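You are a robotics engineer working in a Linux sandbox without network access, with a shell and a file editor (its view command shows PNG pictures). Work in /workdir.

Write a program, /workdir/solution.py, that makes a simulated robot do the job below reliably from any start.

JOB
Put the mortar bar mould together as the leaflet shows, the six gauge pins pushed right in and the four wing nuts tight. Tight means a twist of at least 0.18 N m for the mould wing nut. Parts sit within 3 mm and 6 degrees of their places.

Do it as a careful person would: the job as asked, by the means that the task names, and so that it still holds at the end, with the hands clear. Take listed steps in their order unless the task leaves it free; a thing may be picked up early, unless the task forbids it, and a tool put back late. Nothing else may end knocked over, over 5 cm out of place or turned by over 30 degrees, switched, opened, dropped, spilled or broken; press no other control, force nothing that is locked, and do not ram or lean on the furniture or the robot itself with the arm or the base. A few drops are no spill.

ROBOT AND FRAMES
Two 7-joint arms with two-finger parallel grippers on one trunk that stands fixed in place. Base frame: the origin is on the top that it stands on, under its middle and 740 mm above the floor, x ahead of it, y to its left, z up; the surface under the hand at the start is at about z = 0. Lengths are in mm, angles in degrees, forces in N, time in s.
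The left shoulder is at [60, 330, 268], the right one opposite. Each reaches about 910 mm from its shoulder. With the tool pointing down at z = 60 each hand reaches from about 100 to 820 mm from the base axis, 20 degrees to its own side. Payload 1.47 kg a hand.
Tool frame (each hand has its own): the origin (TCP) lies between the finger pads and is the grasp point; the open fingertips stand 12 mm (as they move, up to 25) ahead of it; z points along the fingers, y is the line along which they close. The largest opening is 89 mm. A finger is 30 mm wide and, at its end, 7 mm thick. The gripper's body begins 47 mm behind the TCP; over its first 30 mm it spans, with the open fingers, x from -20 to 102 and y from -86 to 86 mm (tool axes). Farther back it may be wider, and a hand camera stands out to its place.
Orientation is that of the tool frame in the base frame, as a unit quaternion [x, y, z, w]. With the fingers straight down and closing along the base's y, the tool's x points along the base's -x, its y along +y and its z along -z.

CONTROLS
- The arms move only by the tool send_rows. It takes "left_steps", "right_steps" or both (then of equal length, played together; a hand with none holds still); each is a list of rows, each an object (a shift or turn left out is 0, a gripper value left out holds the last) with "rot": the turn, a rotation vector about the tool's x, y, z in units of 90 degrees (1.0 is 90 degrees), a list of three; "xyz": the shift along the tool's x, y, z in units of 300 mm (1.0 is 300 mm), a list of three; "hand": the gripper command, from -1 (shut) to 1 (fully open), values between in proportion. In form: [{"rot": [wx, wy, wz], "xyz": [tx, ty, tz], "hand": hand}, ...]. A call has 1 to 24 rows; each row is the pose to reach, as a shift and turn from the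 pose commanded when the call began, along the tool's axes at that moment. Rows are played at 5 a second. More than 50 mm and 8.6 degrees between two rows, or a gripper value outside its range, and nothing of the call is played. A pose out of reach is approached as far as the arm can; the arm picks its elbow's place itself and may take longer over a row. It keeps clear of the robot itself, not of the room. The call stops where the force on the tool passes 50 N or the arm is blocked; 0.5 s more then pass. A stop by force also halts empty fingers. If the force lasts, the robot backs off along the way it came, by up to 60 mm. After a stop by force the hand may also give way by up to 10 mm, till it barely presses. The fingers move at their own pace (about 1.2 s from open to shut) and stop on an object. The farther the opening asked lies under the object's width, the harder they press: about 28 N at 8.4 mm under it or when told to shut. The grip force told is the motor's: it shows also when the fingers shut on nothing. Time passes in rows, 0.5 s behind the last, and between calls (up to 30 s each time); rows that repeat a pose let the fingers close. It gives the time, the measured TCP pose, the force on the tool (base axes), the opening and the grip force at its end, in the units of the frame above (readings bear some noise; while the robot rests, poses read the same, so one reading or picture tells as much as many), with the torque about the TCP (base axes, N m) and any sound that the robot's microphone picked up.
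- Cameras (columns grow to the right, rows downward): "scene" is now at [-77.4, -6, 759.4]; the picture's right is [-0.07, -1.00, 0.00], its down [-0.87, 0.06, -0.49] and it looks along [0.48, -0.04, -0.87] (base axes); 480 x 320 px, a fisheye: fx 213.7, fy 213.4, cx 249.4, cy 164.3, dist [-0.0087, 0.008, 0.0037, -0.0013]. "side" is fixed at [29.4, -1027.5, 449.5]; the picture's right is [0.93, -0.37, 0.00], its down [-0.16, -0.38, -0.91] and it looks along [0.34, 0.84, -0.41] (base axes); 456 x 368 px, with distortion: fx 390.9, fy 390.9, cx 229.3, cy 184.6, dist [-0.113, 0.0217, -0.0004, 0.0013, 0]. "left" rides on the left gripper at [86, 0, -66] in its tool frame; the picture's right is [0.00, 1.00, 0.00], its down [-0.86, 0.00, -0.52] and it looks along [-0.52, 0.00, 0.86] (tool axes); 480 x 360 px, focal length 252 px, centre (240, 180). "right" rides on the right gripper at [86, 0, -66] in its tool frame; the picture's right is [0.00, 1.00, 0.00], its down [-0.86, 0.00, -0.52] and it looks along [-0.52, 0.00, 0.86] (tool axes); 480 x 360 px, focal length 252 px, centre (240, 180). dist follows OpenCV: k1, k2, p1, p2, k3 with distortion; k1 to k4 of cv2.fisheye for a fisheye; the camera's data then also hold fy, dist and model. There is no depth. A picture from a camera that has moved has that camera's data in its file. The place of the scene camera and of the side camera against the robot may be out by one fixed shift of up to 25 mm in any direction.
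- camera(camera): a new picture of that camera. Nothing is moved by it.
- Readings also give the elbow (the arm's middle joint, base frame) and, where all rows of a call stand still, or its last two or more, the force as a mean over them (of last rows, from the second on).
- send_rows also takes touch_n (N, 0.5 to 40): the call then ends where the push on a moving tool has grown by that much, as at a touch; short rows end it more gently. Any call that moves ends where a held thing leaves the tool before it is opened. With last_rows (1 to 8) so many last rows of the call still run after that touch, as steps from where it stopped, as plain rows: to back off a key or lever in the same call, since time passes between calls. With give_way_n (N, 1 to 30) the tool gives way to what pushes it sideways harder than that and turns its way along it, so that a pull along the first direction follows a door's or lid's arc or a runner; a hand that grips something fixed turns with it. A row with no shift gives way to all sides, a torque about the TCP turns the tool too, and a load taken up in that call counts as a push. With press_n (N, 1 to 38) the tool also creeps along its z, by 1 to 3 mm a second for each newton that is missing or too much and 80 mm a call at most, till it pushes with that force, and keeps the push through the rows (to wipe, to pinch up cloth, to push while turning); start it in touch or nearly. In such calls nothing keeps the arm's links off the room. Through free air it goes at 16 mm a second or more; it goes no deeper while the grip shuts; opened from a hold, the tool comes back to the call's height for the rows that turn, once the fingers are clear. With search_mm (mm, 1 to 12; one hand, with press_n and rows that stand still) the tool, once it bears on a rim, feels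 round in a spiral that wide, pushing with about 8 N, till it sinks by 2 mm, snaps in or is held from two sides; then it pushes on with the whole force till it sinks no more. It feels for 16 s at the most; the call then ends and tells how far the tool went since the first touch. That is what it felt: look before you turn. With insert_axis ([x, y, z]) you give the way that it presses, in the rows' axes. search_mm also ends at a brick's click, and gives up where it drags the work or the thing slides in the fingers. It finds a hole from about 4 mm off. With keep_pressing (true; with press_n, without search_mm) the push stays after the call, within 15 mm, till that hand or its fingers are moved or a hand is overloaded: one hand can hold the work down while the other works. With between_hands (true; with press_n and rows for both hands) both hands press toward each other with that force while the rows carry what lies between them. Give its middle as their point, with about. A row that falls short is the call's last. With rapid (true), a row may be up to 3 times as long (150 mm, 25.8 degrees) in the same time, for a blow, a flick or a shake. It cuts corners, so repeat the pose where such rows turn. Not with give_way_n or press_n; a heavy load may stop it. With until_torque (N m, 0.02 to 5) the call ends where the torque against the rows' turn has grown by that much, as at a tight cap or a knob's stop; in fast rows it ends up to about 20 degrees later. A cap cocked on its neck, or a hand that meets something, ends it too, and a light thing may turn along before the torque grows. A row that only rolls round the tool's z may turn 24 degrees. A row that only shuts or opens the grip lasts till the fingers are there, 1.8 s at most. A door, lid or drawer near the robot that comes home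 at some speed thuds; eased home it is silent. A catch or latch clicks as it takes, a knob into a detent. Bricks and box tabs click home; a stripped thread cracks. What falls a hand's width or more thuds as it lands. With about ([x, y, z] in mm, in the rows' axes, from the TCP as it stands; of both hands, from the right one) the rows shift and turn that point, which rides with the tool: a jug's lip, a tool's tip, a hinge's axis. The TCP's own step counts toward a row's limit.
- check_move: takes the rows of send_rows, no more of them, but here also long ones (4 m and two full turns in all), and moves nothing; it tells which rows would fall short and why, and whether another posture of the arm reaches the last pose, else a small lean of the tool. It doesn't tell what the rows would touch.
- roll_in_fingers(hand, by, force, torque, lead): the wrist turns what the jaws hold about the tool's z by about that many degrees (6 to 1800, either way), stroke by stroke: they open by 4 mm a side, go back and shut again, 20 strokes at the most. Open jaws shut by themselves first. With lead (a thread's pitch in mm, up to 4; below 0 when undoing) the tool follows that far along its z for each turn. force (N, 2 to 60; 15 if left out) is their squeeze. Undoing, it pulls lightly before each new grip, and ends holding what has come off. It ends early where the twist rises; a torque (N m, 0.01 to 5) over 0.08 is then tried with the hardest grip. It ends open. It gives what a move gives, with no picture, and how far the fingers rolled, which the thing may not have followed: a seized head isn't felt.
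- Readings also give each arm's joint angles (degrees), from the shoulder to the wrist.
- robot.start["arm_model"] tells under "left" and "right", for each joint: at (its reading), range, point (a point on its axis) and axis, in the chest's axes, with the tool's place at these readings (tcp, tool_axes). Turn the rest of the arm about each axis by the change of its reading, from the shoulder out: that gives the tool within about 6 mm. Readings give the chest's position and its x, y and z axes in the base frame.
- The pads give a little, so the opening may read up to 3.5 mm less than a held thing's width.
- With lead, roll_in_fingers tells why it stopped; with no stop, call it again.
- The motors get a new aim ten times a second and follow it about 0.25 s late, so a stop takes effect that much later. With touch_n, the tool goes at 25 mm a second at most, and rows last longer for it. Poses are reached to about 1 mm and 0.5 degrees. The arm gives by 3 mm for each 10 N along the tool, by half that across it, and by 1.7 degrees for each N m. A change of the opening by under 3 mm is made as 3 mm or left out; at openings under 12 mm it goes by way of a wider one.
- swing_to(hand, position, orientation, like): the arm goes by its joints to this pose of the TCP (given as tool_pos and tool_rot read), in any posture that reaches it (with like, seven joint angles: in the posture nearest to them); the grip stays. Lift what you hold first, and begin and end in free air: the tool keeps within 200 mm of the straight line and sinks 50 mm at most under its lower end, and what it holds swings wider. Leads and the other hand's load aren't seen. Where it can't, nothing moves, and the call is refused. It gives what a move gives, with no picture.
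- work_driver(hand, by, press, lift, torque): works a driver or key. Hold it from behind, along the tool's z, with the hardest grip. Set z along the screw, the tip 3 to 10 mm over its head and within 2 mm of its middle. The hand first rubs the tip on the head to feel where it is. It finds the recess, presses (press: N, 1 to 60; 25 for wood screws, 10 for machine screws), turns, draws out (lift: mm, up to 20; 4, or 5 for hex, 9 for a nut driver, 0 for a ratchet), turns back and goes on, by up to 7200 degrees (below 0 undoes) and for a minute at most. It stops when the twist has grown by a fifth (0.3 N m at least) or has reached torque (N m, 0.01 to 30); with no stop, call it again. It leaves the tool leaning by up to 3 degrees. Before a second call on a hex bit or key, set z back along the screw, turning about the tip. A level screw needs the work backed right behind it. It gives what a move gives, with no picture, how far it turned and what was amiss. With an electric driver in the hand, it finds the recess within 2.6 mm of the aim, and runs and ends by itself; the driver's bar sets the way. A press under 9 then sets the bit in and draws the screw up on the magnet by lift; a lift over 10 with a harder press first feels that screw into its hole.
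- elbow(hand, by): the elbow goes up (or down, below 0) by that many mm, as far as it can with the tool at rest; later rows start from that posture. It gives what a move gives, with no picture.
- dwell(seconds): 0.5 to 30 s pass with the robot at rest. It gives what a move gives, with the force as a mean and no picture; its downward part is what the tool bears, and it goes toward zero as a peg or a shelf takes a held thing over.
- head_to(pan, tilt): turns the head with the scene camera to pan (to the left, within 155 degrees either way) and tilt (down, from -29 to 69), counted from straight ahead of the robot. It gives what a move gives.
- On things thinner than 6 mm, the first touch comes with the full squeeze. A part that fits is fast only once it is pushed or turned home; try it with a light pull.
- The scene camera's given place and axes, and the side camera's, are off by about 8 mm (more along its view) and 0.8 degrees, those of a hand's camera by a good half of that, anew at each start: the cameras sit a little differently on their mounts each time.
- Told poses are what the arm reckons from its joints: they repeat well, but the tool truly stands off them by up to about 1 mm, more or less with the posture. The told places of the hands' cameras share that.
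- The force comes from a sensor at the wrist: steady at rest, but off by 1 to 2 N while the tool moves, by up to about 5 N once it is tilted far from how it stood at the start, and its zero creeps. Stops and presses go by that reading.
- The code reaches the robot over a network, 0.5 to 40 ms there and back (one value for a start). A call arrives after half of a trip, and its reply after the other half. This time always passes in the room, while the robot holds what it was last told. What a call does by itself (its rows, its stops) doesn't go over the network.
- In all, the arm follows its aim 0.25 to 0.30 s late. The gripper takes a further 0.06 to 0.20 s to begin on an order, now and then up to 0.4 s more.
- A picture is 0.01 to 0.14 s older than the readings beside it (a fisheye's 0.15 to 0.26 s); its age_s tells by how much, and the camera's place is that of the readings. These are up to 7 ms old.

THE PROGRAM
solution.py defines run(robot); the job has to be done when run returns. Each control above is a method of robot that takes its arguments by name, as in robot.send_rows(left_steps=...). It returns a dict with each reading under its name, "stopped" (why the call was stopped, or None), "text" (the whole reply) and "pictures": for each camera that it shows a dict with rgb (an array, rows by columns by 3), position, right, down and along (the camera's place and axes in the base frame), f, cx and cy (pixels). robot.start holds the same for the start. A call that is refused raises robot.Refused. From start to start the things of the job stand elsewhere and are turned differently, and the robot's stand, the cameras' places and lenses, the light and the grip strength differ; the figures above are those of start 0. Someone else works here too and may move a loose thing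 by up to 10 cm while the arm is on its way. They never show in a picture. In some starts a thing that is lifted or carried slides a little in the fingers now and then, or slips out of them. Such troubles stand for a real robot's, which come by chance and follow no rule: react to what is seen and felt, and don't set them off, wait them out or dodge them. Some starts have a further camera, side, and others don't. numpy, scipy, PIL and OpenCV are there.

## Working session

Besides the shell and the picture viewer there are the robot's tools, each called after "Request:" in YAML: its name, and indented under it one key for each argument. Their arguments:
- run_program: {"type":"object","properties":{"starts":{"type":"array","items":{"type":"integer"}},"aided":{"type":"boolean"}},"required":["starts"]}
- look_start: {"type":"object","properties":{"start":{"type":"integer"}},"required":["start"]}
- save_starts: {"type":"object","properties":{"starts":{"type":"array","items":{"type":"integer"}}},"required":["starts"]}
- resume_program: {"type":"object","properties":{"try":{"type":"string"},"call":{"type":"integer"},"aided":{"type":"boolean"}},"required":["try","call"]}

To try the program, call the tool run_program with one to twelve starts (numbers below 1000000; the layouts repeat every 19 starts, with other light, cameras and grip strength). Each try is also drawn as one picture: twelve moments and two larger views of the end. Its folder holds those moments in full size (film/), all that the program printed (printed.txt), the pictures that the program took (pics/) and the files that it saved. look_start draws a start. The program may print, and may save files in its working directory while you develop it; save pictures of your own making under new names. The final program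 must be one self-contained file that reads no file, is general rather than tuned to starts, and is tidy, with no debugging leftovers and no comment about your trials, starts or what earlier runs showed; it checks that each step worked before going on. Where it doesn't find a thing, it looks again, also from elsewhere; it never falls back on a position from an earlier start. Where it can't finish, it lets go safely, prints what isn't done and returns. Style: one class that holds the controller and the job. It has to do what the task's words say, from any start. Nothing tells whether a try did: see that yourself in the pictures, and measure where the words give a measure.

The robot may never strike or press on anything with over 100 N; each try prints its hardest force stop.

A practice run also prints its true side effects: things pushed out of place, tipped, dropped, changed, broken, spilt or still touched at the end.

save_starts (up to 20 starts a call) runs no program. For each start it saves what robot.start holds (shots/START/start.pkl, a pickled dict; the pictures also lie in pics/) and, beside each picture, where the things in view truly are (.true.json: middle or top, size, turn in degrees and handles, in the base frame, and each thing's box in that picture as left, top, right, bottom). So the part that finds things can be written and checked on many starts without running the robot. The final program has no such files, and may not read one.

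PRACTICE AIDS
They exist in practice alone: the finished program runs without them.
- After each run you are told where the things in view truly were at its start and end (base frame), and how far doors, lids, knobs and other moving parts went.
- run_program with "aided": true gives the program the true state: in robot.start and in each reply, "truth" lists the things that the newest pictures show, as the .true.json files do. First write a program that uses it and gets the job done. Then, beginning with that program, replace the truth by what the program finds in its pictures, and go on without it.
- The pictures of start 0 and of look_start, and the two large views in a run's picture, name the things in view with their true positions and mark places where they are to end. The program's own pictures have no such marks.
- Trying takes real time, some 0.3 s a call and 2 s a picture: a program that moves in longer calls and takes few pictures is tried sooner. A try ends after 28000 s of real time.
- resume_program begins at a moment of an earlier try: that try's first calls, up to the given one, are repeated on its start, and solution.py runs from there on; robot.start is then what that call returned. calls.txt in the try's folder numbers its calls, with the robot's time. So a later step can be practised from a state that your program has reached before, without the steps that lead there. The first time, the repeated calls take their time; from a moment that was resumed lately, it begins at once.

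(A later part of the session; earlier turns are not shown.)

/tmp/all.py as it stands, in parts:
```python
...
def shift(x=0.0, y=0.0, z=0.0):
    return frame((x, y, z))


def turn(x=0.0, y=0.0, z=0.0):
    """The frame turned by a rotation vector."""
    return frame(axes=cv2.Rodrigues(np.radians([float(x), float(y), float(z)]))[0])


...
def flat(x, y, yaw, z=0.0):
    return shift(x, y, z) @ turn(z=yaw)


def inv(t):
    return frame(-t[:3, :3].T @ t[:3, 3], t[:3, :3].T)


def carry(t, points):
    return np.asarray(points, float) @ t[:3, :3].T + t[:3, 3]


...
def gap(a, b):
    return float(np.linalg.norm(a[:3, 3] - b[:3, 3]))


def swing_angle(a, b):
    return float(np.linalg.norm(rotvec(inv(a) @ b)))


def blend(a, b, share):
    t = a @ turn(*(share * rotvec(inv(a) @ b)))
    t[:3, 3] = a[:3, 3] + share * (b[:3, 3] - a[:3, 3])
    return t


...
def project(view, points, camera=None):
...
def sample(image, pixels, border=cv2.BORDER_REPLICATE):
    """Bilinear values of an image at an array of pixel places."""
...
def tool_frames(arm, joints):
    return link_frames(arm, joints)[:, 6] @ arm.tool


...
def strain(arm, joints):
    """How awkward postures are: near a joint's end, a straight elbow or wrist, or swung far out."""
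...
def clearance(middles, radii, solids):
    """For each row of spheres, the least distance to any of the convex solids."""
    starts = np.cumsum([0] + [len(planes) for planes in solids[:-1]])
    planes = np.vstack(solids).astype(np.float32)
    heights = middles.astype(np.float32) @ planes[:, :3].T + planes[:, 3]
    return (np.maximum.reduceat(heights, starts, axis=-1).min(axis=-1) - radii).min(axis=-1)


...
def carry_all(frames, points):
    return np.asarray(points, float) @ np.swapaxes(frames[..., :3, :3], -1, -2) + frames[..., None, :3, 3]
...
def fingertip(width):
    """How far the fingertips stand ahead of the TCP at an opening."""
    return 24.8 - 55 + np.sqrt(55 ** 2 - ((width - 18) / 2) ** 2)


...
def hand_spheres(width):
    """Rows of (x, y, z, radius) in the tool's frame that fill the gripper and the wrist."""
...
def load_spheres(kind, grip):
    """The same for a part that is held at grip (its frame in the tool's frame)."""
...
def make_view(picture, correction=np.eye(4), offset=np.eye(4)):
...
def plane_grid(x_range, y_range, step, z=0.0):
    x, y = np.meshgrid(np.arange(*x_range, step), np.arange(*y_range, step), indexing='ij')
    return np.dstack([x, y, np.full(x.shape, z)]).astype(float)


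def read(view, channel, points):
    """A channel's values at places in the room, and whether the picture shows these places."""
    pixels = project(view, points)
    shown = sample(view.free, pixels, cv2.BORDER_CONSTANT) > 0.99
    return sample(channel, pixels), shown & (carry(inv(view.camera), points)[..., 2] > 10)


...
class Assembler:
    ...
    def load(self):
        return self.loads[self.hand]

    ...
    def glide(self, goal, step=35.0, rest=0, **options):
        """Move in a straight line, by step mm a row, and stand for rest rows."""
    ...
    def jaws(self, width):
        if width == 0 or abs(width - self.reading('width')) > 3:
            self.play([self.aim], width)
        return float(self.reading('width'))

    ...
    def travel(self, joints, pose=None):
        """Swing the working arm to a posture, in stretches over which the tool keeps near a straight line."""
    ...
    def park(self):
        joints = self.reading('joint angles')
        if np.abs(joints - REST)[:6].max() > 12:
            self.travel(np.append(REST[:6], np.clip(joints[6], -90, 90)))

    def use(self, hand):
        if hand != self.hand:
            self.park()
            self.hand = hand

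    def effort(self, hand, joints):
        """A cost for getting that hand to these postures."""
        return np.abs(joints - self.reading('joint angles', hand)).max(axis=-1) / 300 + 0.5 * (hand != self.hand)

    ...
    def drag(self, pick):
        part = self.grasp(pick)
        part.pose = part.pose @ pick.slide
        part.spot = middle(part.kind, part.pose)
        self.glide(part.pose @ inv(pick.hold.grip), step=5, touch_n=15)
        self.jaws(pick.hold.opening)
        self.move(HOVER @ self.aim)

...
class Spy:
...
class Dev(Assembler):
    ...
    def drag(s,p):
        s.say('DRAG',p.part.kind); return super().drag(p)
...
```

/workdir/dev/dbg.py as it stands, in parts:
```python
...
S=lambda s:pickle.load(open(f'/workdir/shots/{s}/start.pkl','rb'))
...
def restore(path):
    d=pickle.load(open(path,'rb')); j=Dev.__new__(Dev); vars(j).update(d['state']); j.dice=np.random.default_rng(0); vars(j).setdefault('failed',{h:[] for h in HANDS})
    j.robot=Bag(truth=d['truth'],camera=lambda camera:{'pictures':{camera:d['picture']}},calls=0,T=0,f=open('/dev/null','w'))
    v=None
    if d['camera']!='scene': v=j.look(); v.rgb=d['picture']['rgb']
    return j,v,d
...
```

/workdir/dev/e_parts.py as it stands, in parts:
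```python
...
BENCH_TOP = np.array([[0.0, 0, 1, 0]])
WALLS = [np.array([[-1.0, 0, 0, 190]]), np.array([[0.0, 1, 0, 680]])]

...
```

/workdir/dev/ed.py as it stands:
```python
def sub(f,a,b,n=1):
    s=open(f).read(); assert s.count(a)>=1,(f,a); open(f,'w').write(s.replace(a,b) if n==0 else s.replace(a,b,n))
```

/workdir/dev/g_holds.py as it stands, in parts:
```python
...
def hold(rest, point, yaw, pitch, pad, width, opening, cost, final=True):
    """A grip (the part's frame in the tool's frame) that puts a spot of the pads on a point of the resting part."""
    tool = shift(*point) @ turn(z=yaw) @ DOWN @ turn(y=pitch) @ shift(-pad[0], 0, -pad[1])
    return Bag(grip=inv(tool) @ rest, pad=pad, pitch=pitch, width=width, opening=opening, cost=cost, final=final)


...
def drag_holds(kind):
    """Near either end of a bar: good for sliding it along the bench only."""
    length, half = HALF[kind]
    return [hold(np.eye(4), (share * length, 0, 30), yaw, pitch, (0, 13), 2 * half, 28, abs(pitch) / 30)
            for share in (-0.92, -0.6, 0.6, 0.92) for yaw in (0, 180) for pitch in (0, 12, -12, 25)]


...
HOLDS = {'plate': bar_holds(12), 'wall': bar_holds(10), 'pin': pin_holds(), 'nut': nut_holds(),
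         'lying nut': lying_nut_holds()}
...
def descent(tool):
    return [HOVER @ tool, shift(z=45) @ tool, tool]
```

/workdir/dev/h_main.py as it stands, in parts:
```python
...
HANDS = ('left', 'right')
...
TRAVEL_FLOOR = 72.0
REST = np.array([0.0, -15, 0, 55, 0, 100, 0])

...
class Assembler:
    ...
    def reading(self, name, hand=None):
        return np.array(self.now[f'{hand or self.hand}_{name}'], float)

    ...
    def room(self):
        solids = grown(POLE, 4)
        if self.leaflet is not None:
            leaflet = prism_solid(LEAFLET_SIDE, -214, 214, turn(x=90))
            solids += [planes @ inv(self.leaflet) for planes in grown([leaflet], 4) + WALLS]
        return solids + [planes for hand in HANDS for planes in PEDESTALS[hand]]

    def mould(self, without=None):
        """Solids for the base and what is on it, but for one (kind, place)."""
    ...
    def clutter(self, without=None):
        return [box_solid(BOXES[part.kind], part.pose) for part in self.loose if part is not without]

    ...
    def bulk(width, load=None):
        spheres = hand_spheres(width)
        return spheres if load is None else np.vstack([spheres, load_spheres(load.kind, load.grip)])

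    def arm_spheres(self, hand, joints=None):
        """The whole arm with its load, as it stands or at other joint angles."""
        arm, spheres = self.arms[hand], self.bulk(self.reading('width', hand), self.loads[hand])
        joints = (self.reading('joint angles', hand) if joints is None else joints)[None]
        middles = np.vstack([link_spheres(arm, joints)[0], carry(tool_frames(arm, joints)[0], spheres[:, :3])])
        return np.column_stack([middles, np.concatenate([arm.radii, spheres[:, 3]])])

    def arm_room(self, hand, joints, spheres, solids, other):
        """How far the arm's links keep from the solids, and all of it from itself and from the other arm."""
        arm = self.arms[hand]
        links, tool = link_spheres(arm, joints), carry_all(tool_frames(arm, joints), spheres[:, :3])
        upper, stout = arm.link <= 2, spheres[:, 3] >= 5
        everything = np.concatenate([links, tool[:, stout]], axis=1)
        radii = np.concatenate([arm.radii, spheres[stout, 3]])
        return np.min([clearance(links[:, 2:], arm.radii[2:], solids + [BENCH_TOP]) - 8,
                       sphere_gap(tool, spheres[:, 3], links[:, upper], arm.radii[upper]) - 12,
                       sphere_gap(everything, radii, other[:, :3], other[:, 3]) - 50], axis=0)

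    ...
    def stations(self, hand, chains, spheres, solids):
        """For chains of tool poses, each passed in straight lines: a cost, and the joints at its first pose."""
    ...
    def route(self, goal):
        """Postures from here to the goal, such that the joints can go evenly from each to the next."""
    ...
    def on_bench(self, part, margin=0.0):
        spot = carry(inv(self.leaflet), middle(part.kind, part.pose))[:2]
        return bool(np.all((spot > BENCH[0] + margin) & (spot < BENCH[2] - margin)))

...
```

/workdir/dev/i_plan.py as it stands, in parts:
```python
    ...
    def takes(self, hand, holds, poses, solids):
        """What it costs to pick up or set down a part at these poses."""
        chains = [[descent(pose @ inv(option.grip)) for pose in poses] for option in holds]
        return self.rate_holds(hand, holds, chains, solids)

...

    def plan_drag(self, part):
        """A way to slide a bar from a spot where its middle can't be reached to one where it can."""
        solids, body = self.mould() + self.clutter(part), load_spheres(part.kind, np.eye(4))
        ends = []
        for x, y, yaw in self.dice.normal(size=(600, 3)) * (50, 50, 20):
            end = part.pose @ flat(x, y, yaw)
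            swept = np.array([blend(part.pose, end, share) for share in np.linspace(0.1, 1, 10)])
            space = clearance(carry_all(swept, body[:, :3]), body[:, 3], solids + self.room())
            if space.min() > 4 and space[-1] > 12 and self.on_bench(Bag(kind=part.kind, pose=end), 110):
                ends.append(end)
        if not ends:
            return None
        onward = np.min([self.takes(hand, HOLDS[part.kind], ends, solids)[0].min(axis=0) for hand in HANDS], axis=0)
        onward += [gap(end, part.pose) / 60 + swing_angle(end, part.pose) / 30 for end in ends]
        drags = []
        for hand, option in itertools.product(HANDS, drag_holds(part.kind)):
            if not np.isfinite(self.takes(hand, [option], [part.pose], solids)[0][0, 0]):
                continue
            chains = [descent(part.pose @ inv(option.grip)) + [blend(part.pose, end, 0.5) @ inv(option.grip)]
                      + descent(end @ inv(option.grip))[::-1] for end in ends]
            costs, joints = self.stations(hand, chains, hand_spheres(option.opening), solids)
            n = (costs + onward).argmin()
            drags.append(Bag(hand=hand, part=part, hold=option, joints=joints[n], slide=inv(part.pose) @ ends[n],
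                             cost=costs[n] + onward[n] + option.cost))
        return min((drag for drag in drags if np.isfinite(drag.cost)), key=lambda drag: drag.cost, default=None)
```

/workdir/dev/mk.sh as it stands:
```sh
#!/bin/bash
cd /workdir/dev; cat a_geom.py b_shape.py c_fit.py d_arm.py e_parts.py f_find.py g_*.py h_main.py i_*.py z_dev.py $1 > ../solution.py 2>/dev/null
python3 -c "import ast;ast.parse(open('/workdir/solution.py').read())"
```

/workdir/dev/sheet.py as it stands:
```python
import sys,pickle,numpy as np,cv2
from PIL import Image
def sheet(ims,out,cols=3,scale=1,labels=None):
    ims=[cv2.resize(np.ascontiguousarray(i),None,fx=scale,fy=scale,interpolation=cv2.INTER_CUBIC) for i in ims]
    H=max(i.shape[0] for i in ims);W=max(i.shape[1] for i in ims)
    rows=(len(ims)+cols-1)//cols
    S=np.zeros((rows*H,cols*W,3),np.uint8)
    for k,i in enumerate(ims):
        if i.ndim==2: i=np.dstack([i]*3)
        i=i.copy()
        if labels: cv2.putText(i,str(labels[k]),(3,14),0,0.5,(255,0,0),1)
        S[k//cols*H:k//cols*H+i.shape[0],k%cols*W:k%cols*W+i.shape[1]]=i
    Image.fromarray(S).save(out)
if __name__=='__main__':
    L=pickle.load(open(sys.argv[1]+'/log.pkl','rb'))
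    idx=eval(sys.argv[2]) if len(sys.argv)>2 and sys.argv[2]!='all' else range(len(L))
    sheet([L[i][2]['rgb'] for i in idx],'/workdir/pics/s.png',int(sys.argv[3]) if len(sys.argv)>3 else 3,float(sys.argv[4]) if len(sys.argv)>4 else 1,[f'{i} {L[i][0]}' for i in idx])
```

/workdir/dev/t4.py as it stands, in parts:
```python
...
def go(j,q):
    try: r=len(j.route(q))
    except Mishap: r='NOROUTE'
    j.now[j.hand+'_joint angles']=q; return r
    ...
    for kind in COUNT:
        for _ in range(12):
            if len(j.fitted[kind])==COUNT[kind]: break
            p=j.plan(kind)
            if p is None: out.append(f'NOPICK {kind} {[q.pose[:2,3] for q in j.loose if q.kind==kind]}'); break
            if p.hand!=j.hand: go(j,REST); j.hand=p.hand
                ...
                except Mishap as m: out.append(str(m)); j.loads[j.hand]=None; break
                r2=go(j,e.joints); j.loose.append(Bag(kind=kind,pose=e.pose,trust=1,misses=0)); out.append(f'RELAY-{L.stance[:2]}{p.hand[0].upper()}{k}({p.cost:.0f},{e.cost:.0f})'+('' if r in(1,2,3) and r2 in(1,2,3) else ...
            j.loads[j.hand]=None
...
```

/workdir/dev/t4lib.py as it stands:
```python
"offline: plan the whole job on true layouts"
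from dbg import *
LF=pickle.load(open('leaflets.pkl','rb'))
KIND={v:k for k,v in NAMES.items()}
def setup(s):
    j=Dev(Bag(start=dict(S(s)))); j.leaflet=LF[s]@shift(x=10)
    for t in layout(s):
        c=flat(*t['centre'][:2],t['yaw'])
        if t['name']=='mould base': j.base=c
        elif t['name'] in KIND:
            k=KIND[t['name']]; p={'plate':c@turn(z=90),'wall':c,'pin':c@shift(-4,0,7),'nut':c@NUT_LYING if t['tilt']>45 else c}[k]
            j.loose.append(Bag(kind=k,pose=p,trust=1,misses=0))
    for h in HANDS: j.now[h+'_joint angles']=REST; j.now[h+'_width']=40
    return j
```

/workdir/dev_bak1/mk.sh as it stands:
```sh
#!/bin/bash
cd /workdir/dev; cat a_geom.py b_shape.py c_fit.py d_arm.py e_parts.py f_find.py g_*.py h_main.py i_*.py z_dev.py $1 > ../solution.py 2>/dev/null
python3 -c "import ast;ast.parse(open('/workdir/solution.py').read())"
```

View /workdir/pics/s.png

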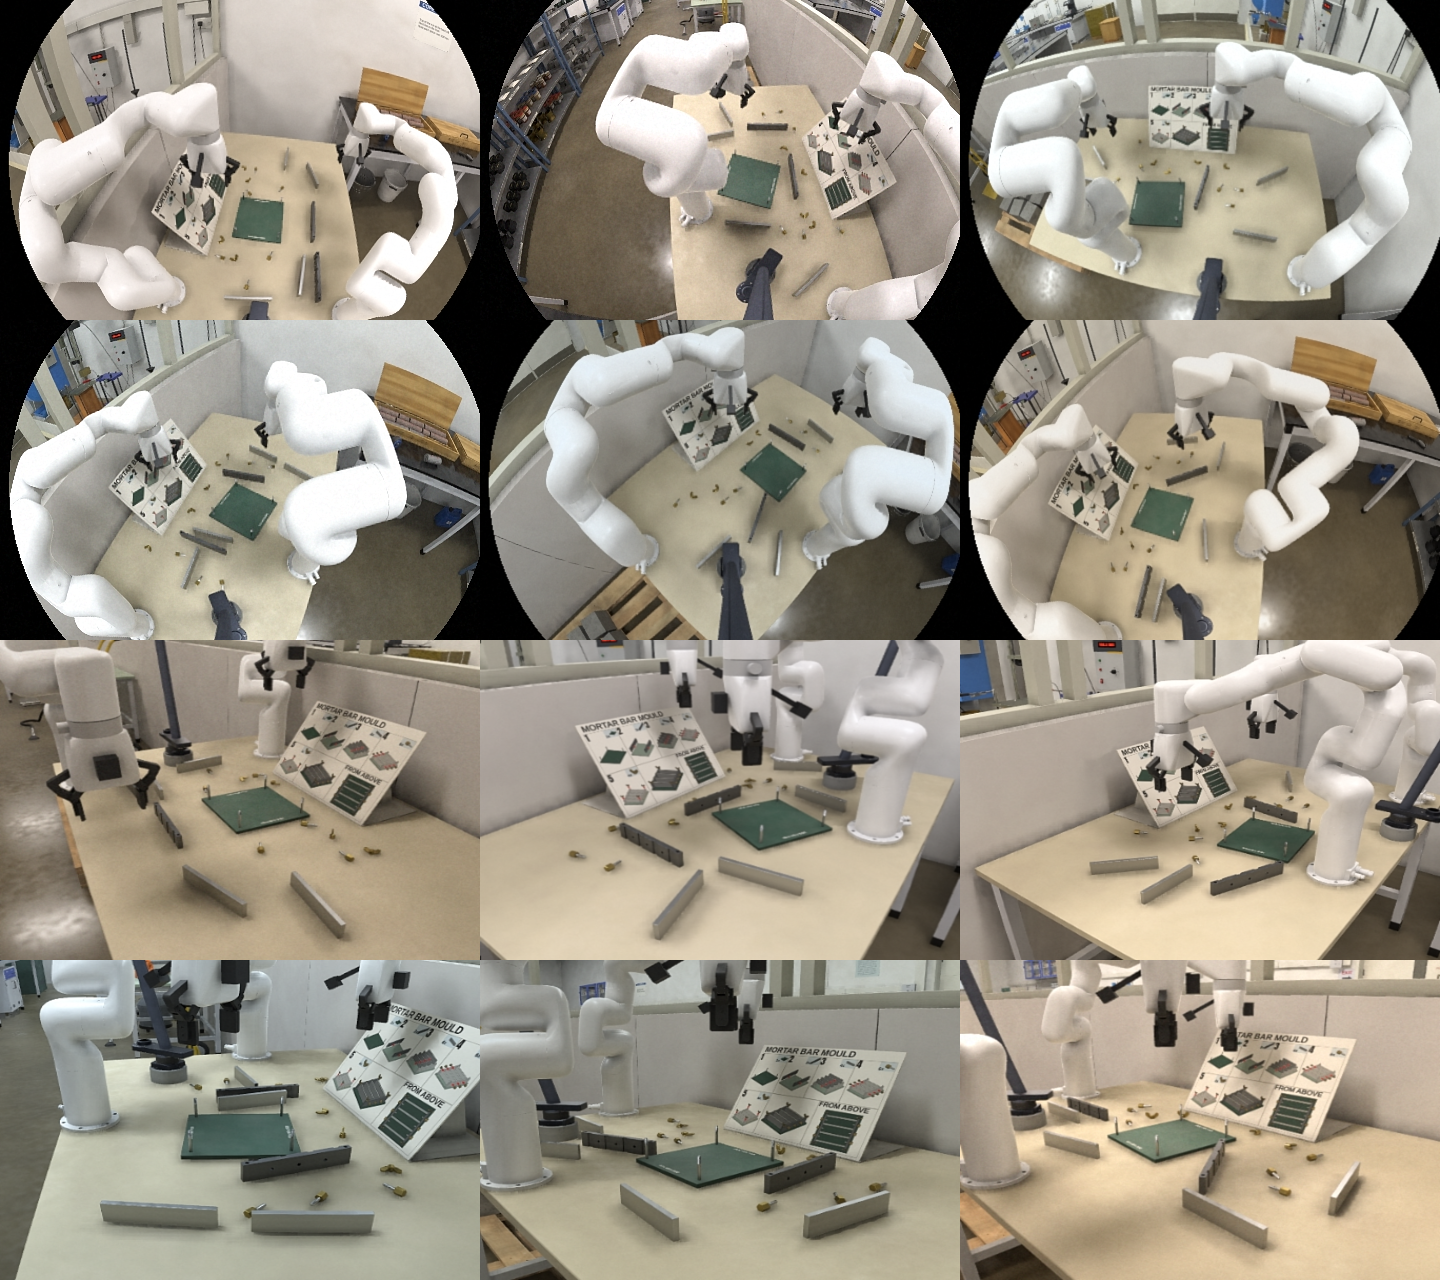

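```bash
cd /workdir/dev; python3 - <<'E'
from ed import sub
sub('h_main.py','other[:, 3]) - 50]','other[:, 3]) - 38]')
sub('g_holds.py','for share in (-0.92, -0.6, 0.6, 0.92) for yaw in (0, 180) for pitch in (0, 12, -12, 25)]','for share in (-0.92, -0.76, -0.6, 0.6, 0.76, 0.92) for yaw in (0, 180) for pitch in (0, 7, -7, 14, -14, 25)]')
s=open('i_plan.py').read(); a=s.index('    def plan_drag')
open('i_plan.py','w').write(s[:a]+'''    def plan_drag(self, part):
        """A way to slide a bar from a spot where its middle can't be reached to one where it can."""
        solids, body = self.mould() + self.clutter(part), load_spheres(part.kind, np.eye(4))
        holds = drag_holds(part.kind)
        grabs = [Bag(hand=hand, hold=option, cost=cost + option.cost) for hand in HANDS for option, cost
                 in zip(holds, self.takes(hand, holds, [part.pose], solids)[0][:, 0]) if np.isfinite(cost)]
        ends = []
        for x, y, yaw in self.dice.normal(size=(900 * bool(grabs), 3)) * (50, 50, 20):
            end = part.pose @ flat(x, y, yaw)
            swept = np.array([blend(part.pose, end, share) for share in np.linspace(0.1, 1, 10)])
            space = clearance(carry_all(swept, body[:, :3]), body[:, 3], solids + self.room())
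            if space.min() > 4 and space[-1] > 12 and self.on_bench(Bag(kind=part.kind, pose=end), 110):
                ends.append(end)
            if len(ends) == 80:
                break
        if not ends:
            return None
        onward = np.min([self.takes(hand, HOLDS[part.kind], ends, solids)[0].min(axis=0) for hand in HANDS], axis=0)
        onward += [gap(end, part.pose) / 60 + swing_angle(end, part.pose) / 30 for end in ends]
        drags = []
        for grab in sorted(grabs, key=lambda grab: grab.cost)[:8]:
            tool = inv(grab.hold.grip)
            chains = [descent(part.pose @ tool) + [blend(part.pose, end, 0.5) @ tool] + descent(end @ tool)[::-1]
                      for end in ends]
            costs, joints = self.stations(grab.hand, chains, hand_spheres(grab.hold.opening), solids)
            n = (costs + onward).argmin()
            drags.append(Bag(hand=grab.hand, part=part, hold=grab.hold, joints=joints[n], slide=inv(part.pose) @ ends[n],
                             cost=costs[n] + onward[n] + grab.hold.cost))
        return min((drag for drag in drags if np.isfinite(drag.cost)), key=lambda drag: drag.cost, default=None)
''')
sub('t4.py',"r2=go(j,e.joints);","r2=go(j,e.joints); bad+=e.cost>=20;")
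sub('t4.py',"        for _ in range(12):\n","        bad=0\n        for _ in range(12):\n            if bad>1: break\n")
E
(timeout 550 python3 t4.py 1 5 6 7 8 9 > /tmp/a.txt 2>&1 &  timeout 550 python3 t4.py 10 11 12 13 14 15 16 17 18 > /tmp/b.txt 2>&1; wait); cat /tmp/a.txt /tmp/b.txt | sed -E 's/ (pl|wa|pi|nu|ly)[LR][0-9]+\([0-5],[0-3]\) / . /g; s/ (pl|wa|pi|nu|ly)[LR][0-9]+\([0-5],[0-3]\)( |$)/ . /g'
```

```text
1 23s . . . . . NOPICK wall [array([93., 41.])] . . . . . RELAY-piL15(23,1) . . . . RELAY-lyR8(22,3) . 
5 20s . . . . . DRAGl(3,[-33. -33.],2)[NOROUTE] waL6(4,2)[NOROUTE,1] . . . . . NOPICK pin [] . . . . 
6 22s . . . . . . . . . . . . . . . . 
7 23s . . . . . . . . . . . . . . . . 
8 19s . . . . . . . . . . . . . . . lyL0(4,2)[2,NOROUTE]
9 20s . . . . waL18(6,1) DRAGr(2,[ -7. -29.],-18)[2] . . . . . . NOPICK pin [] . . . . 
10 120s . RELAY-plL0(22,1) . . . . . . . . . RELAY-piL0(21,20) RELAY-piL0(20,20) . . . . 
11 22s . . . . . . . . . . RELAY-piR14(23,1) . NOPICK pin [] . . . . 
12 18s . . . . waR2(3,0)[NOROUTE,NOROUTE] . . . . . NOPICK pin [] . . . lyL4(7,1)[4,3]
13 19s . . . . . . . . . . . . . . . . 
14 19s . . . . . . . . . . . . . . . RELAY-lyL10(22,1) lyR0(2,1)[1,4]
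15 21s . . . . . DRAGr(3,[59. 64.],13)[2] . . . . . . . . . . lyR0(3,2)
16 23s . . . . . DRAGl(2,[-33. -33.],2)[1] . . . . . . . . . NOPICK nut [array([403.,  62.]), array([588.04, -87.93])]
17 29s . . . . . . . . . . . . . . . RELAY-lyR7(21,2) . 
18 20s . . . . . . . . . . . . . . . RELAY-lyL11(25,2) . 
```

```bash
cd /workdir/dev; cat > r8.py <<'E'
def run(robot):
    "feel gently where the room's walls are"
    spy=Spy(robot); j=Dev(spy); spy.job=j
    LF=pickle.load(open('/workdir/dev/leaflets.pkl','rb'))[0]@shift(x=10); j.leaflet=LF
    for h in HANDS: j.hand=h; j.park()
    for hand,way,spots in (('left',turn(y=90),[(140,y,z) for y,z in((380,200),(380,380),(380,480),(380,600),(380,750),(480,750),(280,750))]),('right',turn(x=90),[(-200,-620,z) for z in(200,500,800)])):
        j.use(hand); j.jaws(0)
        for s in spots:
            poses=np.array([LF@shift(*s)@way@turn(z=a) for a in range(0,360,30)])
            c,q=j.stations(hand,poses[:,None],hand_spheres(0),[]); c=c+j.effort(hand,q)
            if not np.isfinite(c.min()): print('cannot',s); continue
            try: j.travel(q[c.argmin()],poses[c.argmin()])
            except Mishap as m: print(m); continue
            P=j.aim; st=j.glide(P@shift(z=170),step=8,touch_n=4)
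            print(hand,s,carry(inv(LF)@j.tool(),(0,0,fingertip(0))).round(),(st or '')[:70]); j.glide(P,step=20)
E
./mk.sh r8.py
```

```text
(no output)
```

Request:
run_program:
  starts: [0]
  aided: true

```text
start 0: the program ran to its end; ended at 107 s after 44 calls; force stops 0; side effects: none; picture: runs/029_start0/film.png
truly, at the start (base frame, mm): mould base middle [313.0, -81.0, 33.0], turned 82.0 degrees; end plate middle [260.0, 227.0, 20.0], turned -12.0 degrees; gauge pin middle [326.0, 273.0, 7.0], turned -171.0 degrees; gauge pin middle [471.0, 72.0, 7.0], turned -44.0 degrees; gauge pin middle [408.0, 101.0, 7.0], turned -147.0 degrees; mould wall middle [123.0, 64.0, 20.0], turned 114.0 degrees; mould wall middle [579.0, 220.0, 20.0], turned 80.0 degrees; end plate middle [135.0, -508.0, 20.0], turned 166.0 degrees; gauge pin middle [295.0, -392.0, 7.0], turned 110.0 degrees; gauge pin middle [484.0, -285.0, 7.0], turned -114.0 degrees; gauge pin middle [476.0, -349.0, 7.0], turned 177.0 degrees; mould wall middle [325.0, -512.0, 20.0], turned 71.0 degrees; mould wall middle [258.0, -277.0, 20.0], turned -16.0 degrees; mould wing nut middle [478.0, -64.0, 6.0], turned -139.0 degrees; mould wing nut middle [421.0, 162.0, 11.0], turned -93.0 degrees; mould wing nut middle [489.0, -218.0, 6.0], turned 91.0 degrees
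truly, at the end (base frame, mm): mould base middle [313.0, -81.0, 33.0], turned 82.0 degrees; end plate middle [260.0, 227.0, 20.0], turned -12.0 degrees; gauge pin middle [326.0, 273.0, 7.0], turned -171.0 degrees; gauge pin middle [471.0, 72.0, 7.0], turned -44.0 degrees; gauge pin middle [408.0, 101.0, 7.0], turned -147.0 degrees; mould wall middle [123.0, 64.0, 20.0], turned 114.0 degrees; mould wall middle [579.0, 220.0, 20.0], turned 80.0 degrees; end plate middle [135.0, -508.0, 20.0], turned 166.0 degrees; gauge pin middle [295.0, -392.0, 7.0], turned 110.0 degrees; gauge pin middle [484.0, -285.0, 7.0], turned -114.0 degrees; gauge pin middle [476.0, -349.0, 7.0], turned 177.0 degrees; mould wall middle [325.0, -512.0, 20.0], turned 71.0 degrees; mould wall middle [258.0, -277.0, 20.0], turned -16.0 degrees; mould wing nut middle [478.0, -64.0, 6.0], turned -139.0 degrees; mould wing nut middle [421.0, 162.0, 11.0], turned -93.0 degrees; mould wing nut middle [489.0, -218.0, 6.0], turned 91.0 degrees
left (140, 380, 200) [241. 380. 201.] stopped in row 11 (left hand): the force on the tool changed by as muc
left (140, 380, 380) [241. 380. 379.] stopped in row 11 (left hand): the force on the tool changed by as muc
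left (140, 380, 480) [315. 380. 479.] stopped in row 21 (left hand): the force on the tool changed by as muc
left (140, 380, 600) [315. 380. 599.] stopped in row 21 (left hand): the force on the tool changed by as muc
cannot (140, 380, 750)
left (140, 480, 750) [261. 482. 749.] out of reach
left (140, 280, 750) [251. 278. 750.] out of reach
right (-200, -620, 200) [-200. -814.  200.] 
no free way for the arm
no free way for the arm
```

```bash
cd /workdir/dev; python3 - <<'E'
from dbg import *
LF=pickle.load(open('leaflets.pkl','rb')); ims=[]
for s in range(19):
    P=S(s)['pictures']['scene']; v=make_view(P); L=LF[s]@shift(x=10)
    g=plane_grid((120,340),(-700,700),2.5)[::-1,::-1]
    im=sample(P['rgb'].astype(np.float32),project(v,carry(L,g))).astype(np.uint8).copy()
    r=int((340-241)/2.5); im[r,::6]=(255,0,0); cv2.putText(im,str(s),(2,14),0,.5,(255,0,0),1); ims.append(im)
sheet(ims,'/workdir/pics/s.png',2,1)
E
```

```text
(no output)
```

View /workdir/pics/s.png

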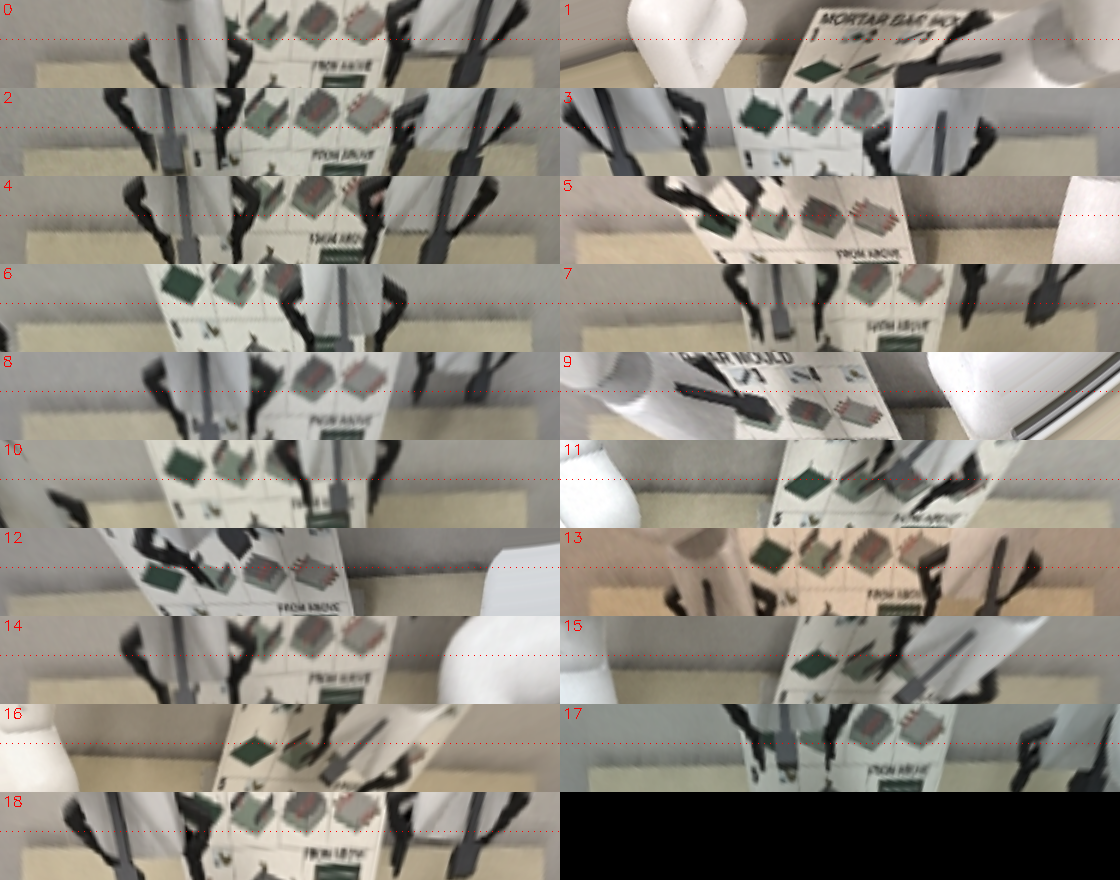

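```bash
cd /workdir/dev; python3 - <<'E'
from ed import sub
sub('e_parts.py','''WALLS = [np.array([[-1.0, 0, 0, 190]]), np.array([[0.0, 1, 0, 680]])]''','''WALLS = [np.array([[-1.0, 0, 0, 222], [0, 0, 1, -475]]), np.array([[-1.0, 0, 0, 292]]), np.array([[0.0, 1, 0, 780]])]''')
sub('h_main.py','REST = np.array([0.0, -15, 0, 55, 0, 100, 0])','REST = np.array([90.0, -5, -90, 38, 0, 125, 0])')
E
python3 - <<'E'
from t4lib import *
j=setup(0)
for h in HANDS:
    for q in ([0.0, -15, 0, 55, 0, 100, 0],REST):
        q=np.array(q,float); print(h,tool_frames(j.arms[h],q[None])[0][:3,2:].T.round(2).tolist(),j.arm_spheres(h,q)[[1,5,6,7,12],:3].round().tolist(),strain(j.arms[h],q[None]))
for s in range(19):
    j=setup(s); out=[]
    for h in HANDS:
        sp=j.arm_spheres(h,REST); out.append(clearance(sp[None,2:,:3],sp[2:,3],j.room()[:7]).round()[0])
    L=j.leaflet; j=Dev(Bag(start=dict(S(s)))); real=Dev(Bag(start=dict(S(s)))); real.leaflet=L
    for h in HANDS:
        j.hand=h; a=j.reading('joint angles'); R=j.route(np.append(REST[:6],np.clip(a[6],-90,90))); m=999
        sp=j.bulk(88)
        for g in R:
            for q in a+np.outer(np.linspace(0,1,20),g-a):
                x=j.arm_spheres(h,q); m=min(m,clearance(x[None,2:,:3],x[2:,3],real.room()[3:7])[0])
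            a=g
        j.now[h+'_joint angles']=a; out+=[len(R),round(m)]
    print(s,*out,end=' | ')
E
```

```text
left [[0.64, -0.0, -0.77], [412.6, 329.77, 736.59]] [[60.0, 262.0, 268.0], [35.0, 330.0, 565.0], [35.0, 392.0, 565.0], [24.0, 392.0, 672.0], [196.0, 330.0, 877.0]] [0.12]
left [[0.29, -0.08, -0.95], [407.15, 364.28, 663.35]] [[-8.0, 330.0, 268.0], [112.0, 355.0, 560.0], [112.0, 417.0, 555.0], [98.0, 426.0, 661.0], [262.0, 383.0, 876.0]] [4.67]
right [[0.64, -0.0, -0.77], [412.31, -330.15, 736.65]] [[60.0, -262.0, 268.0], [35.0, -330.0, 565.0], [35.0, -392.0, 565.0], [24.0, -392.0, 672.0], [195.0, -330.0, 877.0]] [0.12]
right [[0.29, 0.08, -0.95], [406.96, -364.77, 663.28]] [[-8.0, -330.0, 268.0], [112.0, -356.0, 560.0], [112.0, -417.0, 554.0], [98.0, -427.0, 661.0], [262.0, -383.0, 876.0]] [4.67]
0 232.0 232.0 1 248 1 254 | 1 29.0 232.0 1 7 1 515 | 2 232.0 232.0 1 203 1 175 | 3 231.0 231.0 1 303 1 248 | 4 232.0 232.0 1 258 1 256 | 5 232.0 25.0 1 395 1 36 | 6 232.0 51.0 1 311 1 51 | 7 232.0 232.0 1 189 1 218 | 8 232.0 232.0 1 226 1 68 | 9 231.0 29.0 1 252 1 24 | 10 232.0 108.0 1 236 1 108 | 11 71.0 232.0 1 80 1 423 | 12 232.0 -2.0 1 417 1 8 | 13 232.0 232.0 1 207 1 204 | 14 232.0 232.0 1 280 1 12 | 15 43.0 232.0 1 53 1 430 | 16 18.0 232.0 1 29 1 368 | 17 232.0 232.0 1 218 1 197 | 18 232.0 232.0 1 296 1 189 | 
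```

```bash
cd /workdir/dev && wc -l *.py | tail -60 && cat mk.sh && cat t4.py && cat t4lib.py
```

```text
    26 e1.py
    26 e2.py
     7 e3.py
    14 e4.py
    16 e5.py
    27 e6.py
   196 e_parts.py
     2 ed.py
   334 f_find.py
    89 g_holds.py
   463 h_main.py
   117 i_plan.py
   129 i_see.py
    98 i_work.py
   209 i_xfit.py
   135 i_yjob.py
    56 lib0.py
    63 lib1.py
    13 m1.py
    35 m10.py
    13 m2.py
    43 m3.py
    29 m4.py
    12 m5.py
     5 m6.py
    19 m7.py
    22 m8.py
    14 m9.py
     7 r1.py
     8 r2.py
    19 r3.py
    25 r4.py
    24 r5.py
     9 r6.py
    17 r7.py
    15 r8.py
     2 rf.py
    17 sheet.py
    14 t1.py
    14 t10.py
    10 t11.py
    15 t12.py
    13 t13.py
    25 t14.py
    17 t15.py
    16 t2.py
    10 t3.py
    43 t4.py
    14 t4lib.py
    19 t5.py
     9 t6.py
     6 t7.py
    12 t8.py
    12 t9.py
    19 v.py
    12 w.py
    12 w2.py
    11 x.py
    73 z_dev.py
  3130 total
#!/bin/bash
cd /workdir/dev; cat a_geom.py b_shape.py c_fit.py d_arm.py e_parts.py f_find.py g_*.py h_main.py i_*.py z_dev.py $1 > ../solution.py 2>/dev/null
python3 -c "import ast;ast.parse(open('/workdir/solution.py').read())"
"offline: plan the whole job on true layouts"
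from dbg import *
LF=pickle.load(open('leaflets.pkl','rb'))
KIND={v:k for k,v in NAMES.items()}
def setup(s):
    j=Dev(Bag(start=dict(S(s)))); j.leaflet=LF[s]@shift(x=10)
    for t in layout(s):
        c=flat(*t['centre'][:2],t['yaw'])
        if t['name']=='mould base': j.base=c
        elif t['name'] in KIND:
            k=KIND[t['name']]; p={'plate':c@turn(z=90),'wall':c,'pin':c@shift(-4,0,7),'nut':c@NUT_LYING if t['tilt']>45 else c}[k]
            j.loose.append(Bag(kind=k,pose=p,trust=1,misses=0))
    for h in HANDS: j.now[h+'_joint angles']=REST; j.now[h+'_width']=40
    return j
import faulthandler,resource; faulthandler.dump_traceback_later(int(os.environ.get("TO",9000)),exit=True); resource.setrlimit(resource.RLIMIT_AS,(1500<<20,1500<<20))
def go(j,q):
    try: r=len(j.route(q))
    except Mishap: r='NOROUTE'
    j.now[j.hand+'_joint angles']=q; return r
for s in map(int,sys.argv[1:]):
    j=setup(s); T=time.time(); out=[]
    if j.missing('nut')>0: j.loose.append(Bag(kind='nut',pose=flat(*j.free_spots(60)[0][:2],40)@NUT_LYING,trust=1,misses=0))
    for kind in COUNT:
        bad=0
        for _ in range(12):
            if bad>1: break
            if len(j.fitted[kind])==COUNT[kind]: break
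            p=j.plan(kind)
            if p is None: out.append(f'NOPICK {kind} {[q.pose[:2,3] for q in j.loose if q.kind==kind]}'); break
            if p.hand!=j.hand: go(j,REST); j.hand=p.hand
            r=go(j,p.joints); j.loose=[q for q in j.loose if q is not p.part]
            if p.slide is not None:
                p.part.pose=p.part.pose@p.slide; j.loose.append(p.part); out.append(f'DRAG{p.hand[0]}({p.cost:.0f},{p.slide[:2,3].round()},{heading(p.slide):.0f})[{r}]'); continue
            L=j.loads[j.hand]=Bag(**vars(p.hold),kind=kind,stance=stance(p.part))
            seats,c,q=j.puts(j.hand,kind,[L]); k=[h is p.hold for h in HOLDS[L.stance]].index(True)
            if np.isfinite(c.min()):
                b=c[0].argmin(); r2=go(j,q[0,b]); j.fitted[kind].add(seats[b][0]); out.append(f'{L.stance[:2]}{p.hand[0].upper()}{k}({p.cost:.0f},{c.min():.0f})'+('' if r in(1,2,3) and r2 in(1,2,3) else f'[{r},{r2}]'))
            else:
                try: e=j.plan_relay()
                except Mishap as m: out.append(str(m)); j.loads[j.hand]=None; break
                r2=go(j,e.joints); bad+=e.cost>=20; j.loose.append(Bag(kind=kind,pose=e.pose,trust=1,misses=0)); out.append(f'RELAY-{L.stance[:2]}{p.hand[0].upper()}{k}({p.cost:.0f},{e.cost:.0f})'+('' if r in(1,2,3) and r2 in(1,2,3) else f'[{r},{r2}]'))
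            j.loads[j.hand]=None
    print(s,f'{time.time()-T:.0f}s',*out,flush=True)
"offline: plan the whole job on true layouts"
from dbg import *
LF=pickle.load(open('leaflets.pkl','rb'))
KIND={v:k for k,v in NAMES.items()}
def setup(s):
    j=Dev(Bag(start=dict(S(s)))); j.leaflet=LF[s]@shift(x=10)
    for t in layout(s):
        c=flat(*t['centre'][:2],t['yaw'])
        if t['name']=='mould base': j.base=c
        elif t['name'] in KIND:
            k=KIND[t['name']]; p={'plate':c@turn(z=90),'wall':c,'pin':c@shift(-4,0,7),'nut':c@NUT_LYING if t['tilt']>45 else c}[k]
            j.loose.append(Bag(kind=k,pose=p,trust=1,misses=0))
    for h in HANDS: j.now[h+'_joint angles']=REST; j.now[h+'_width']=40
    return j
```

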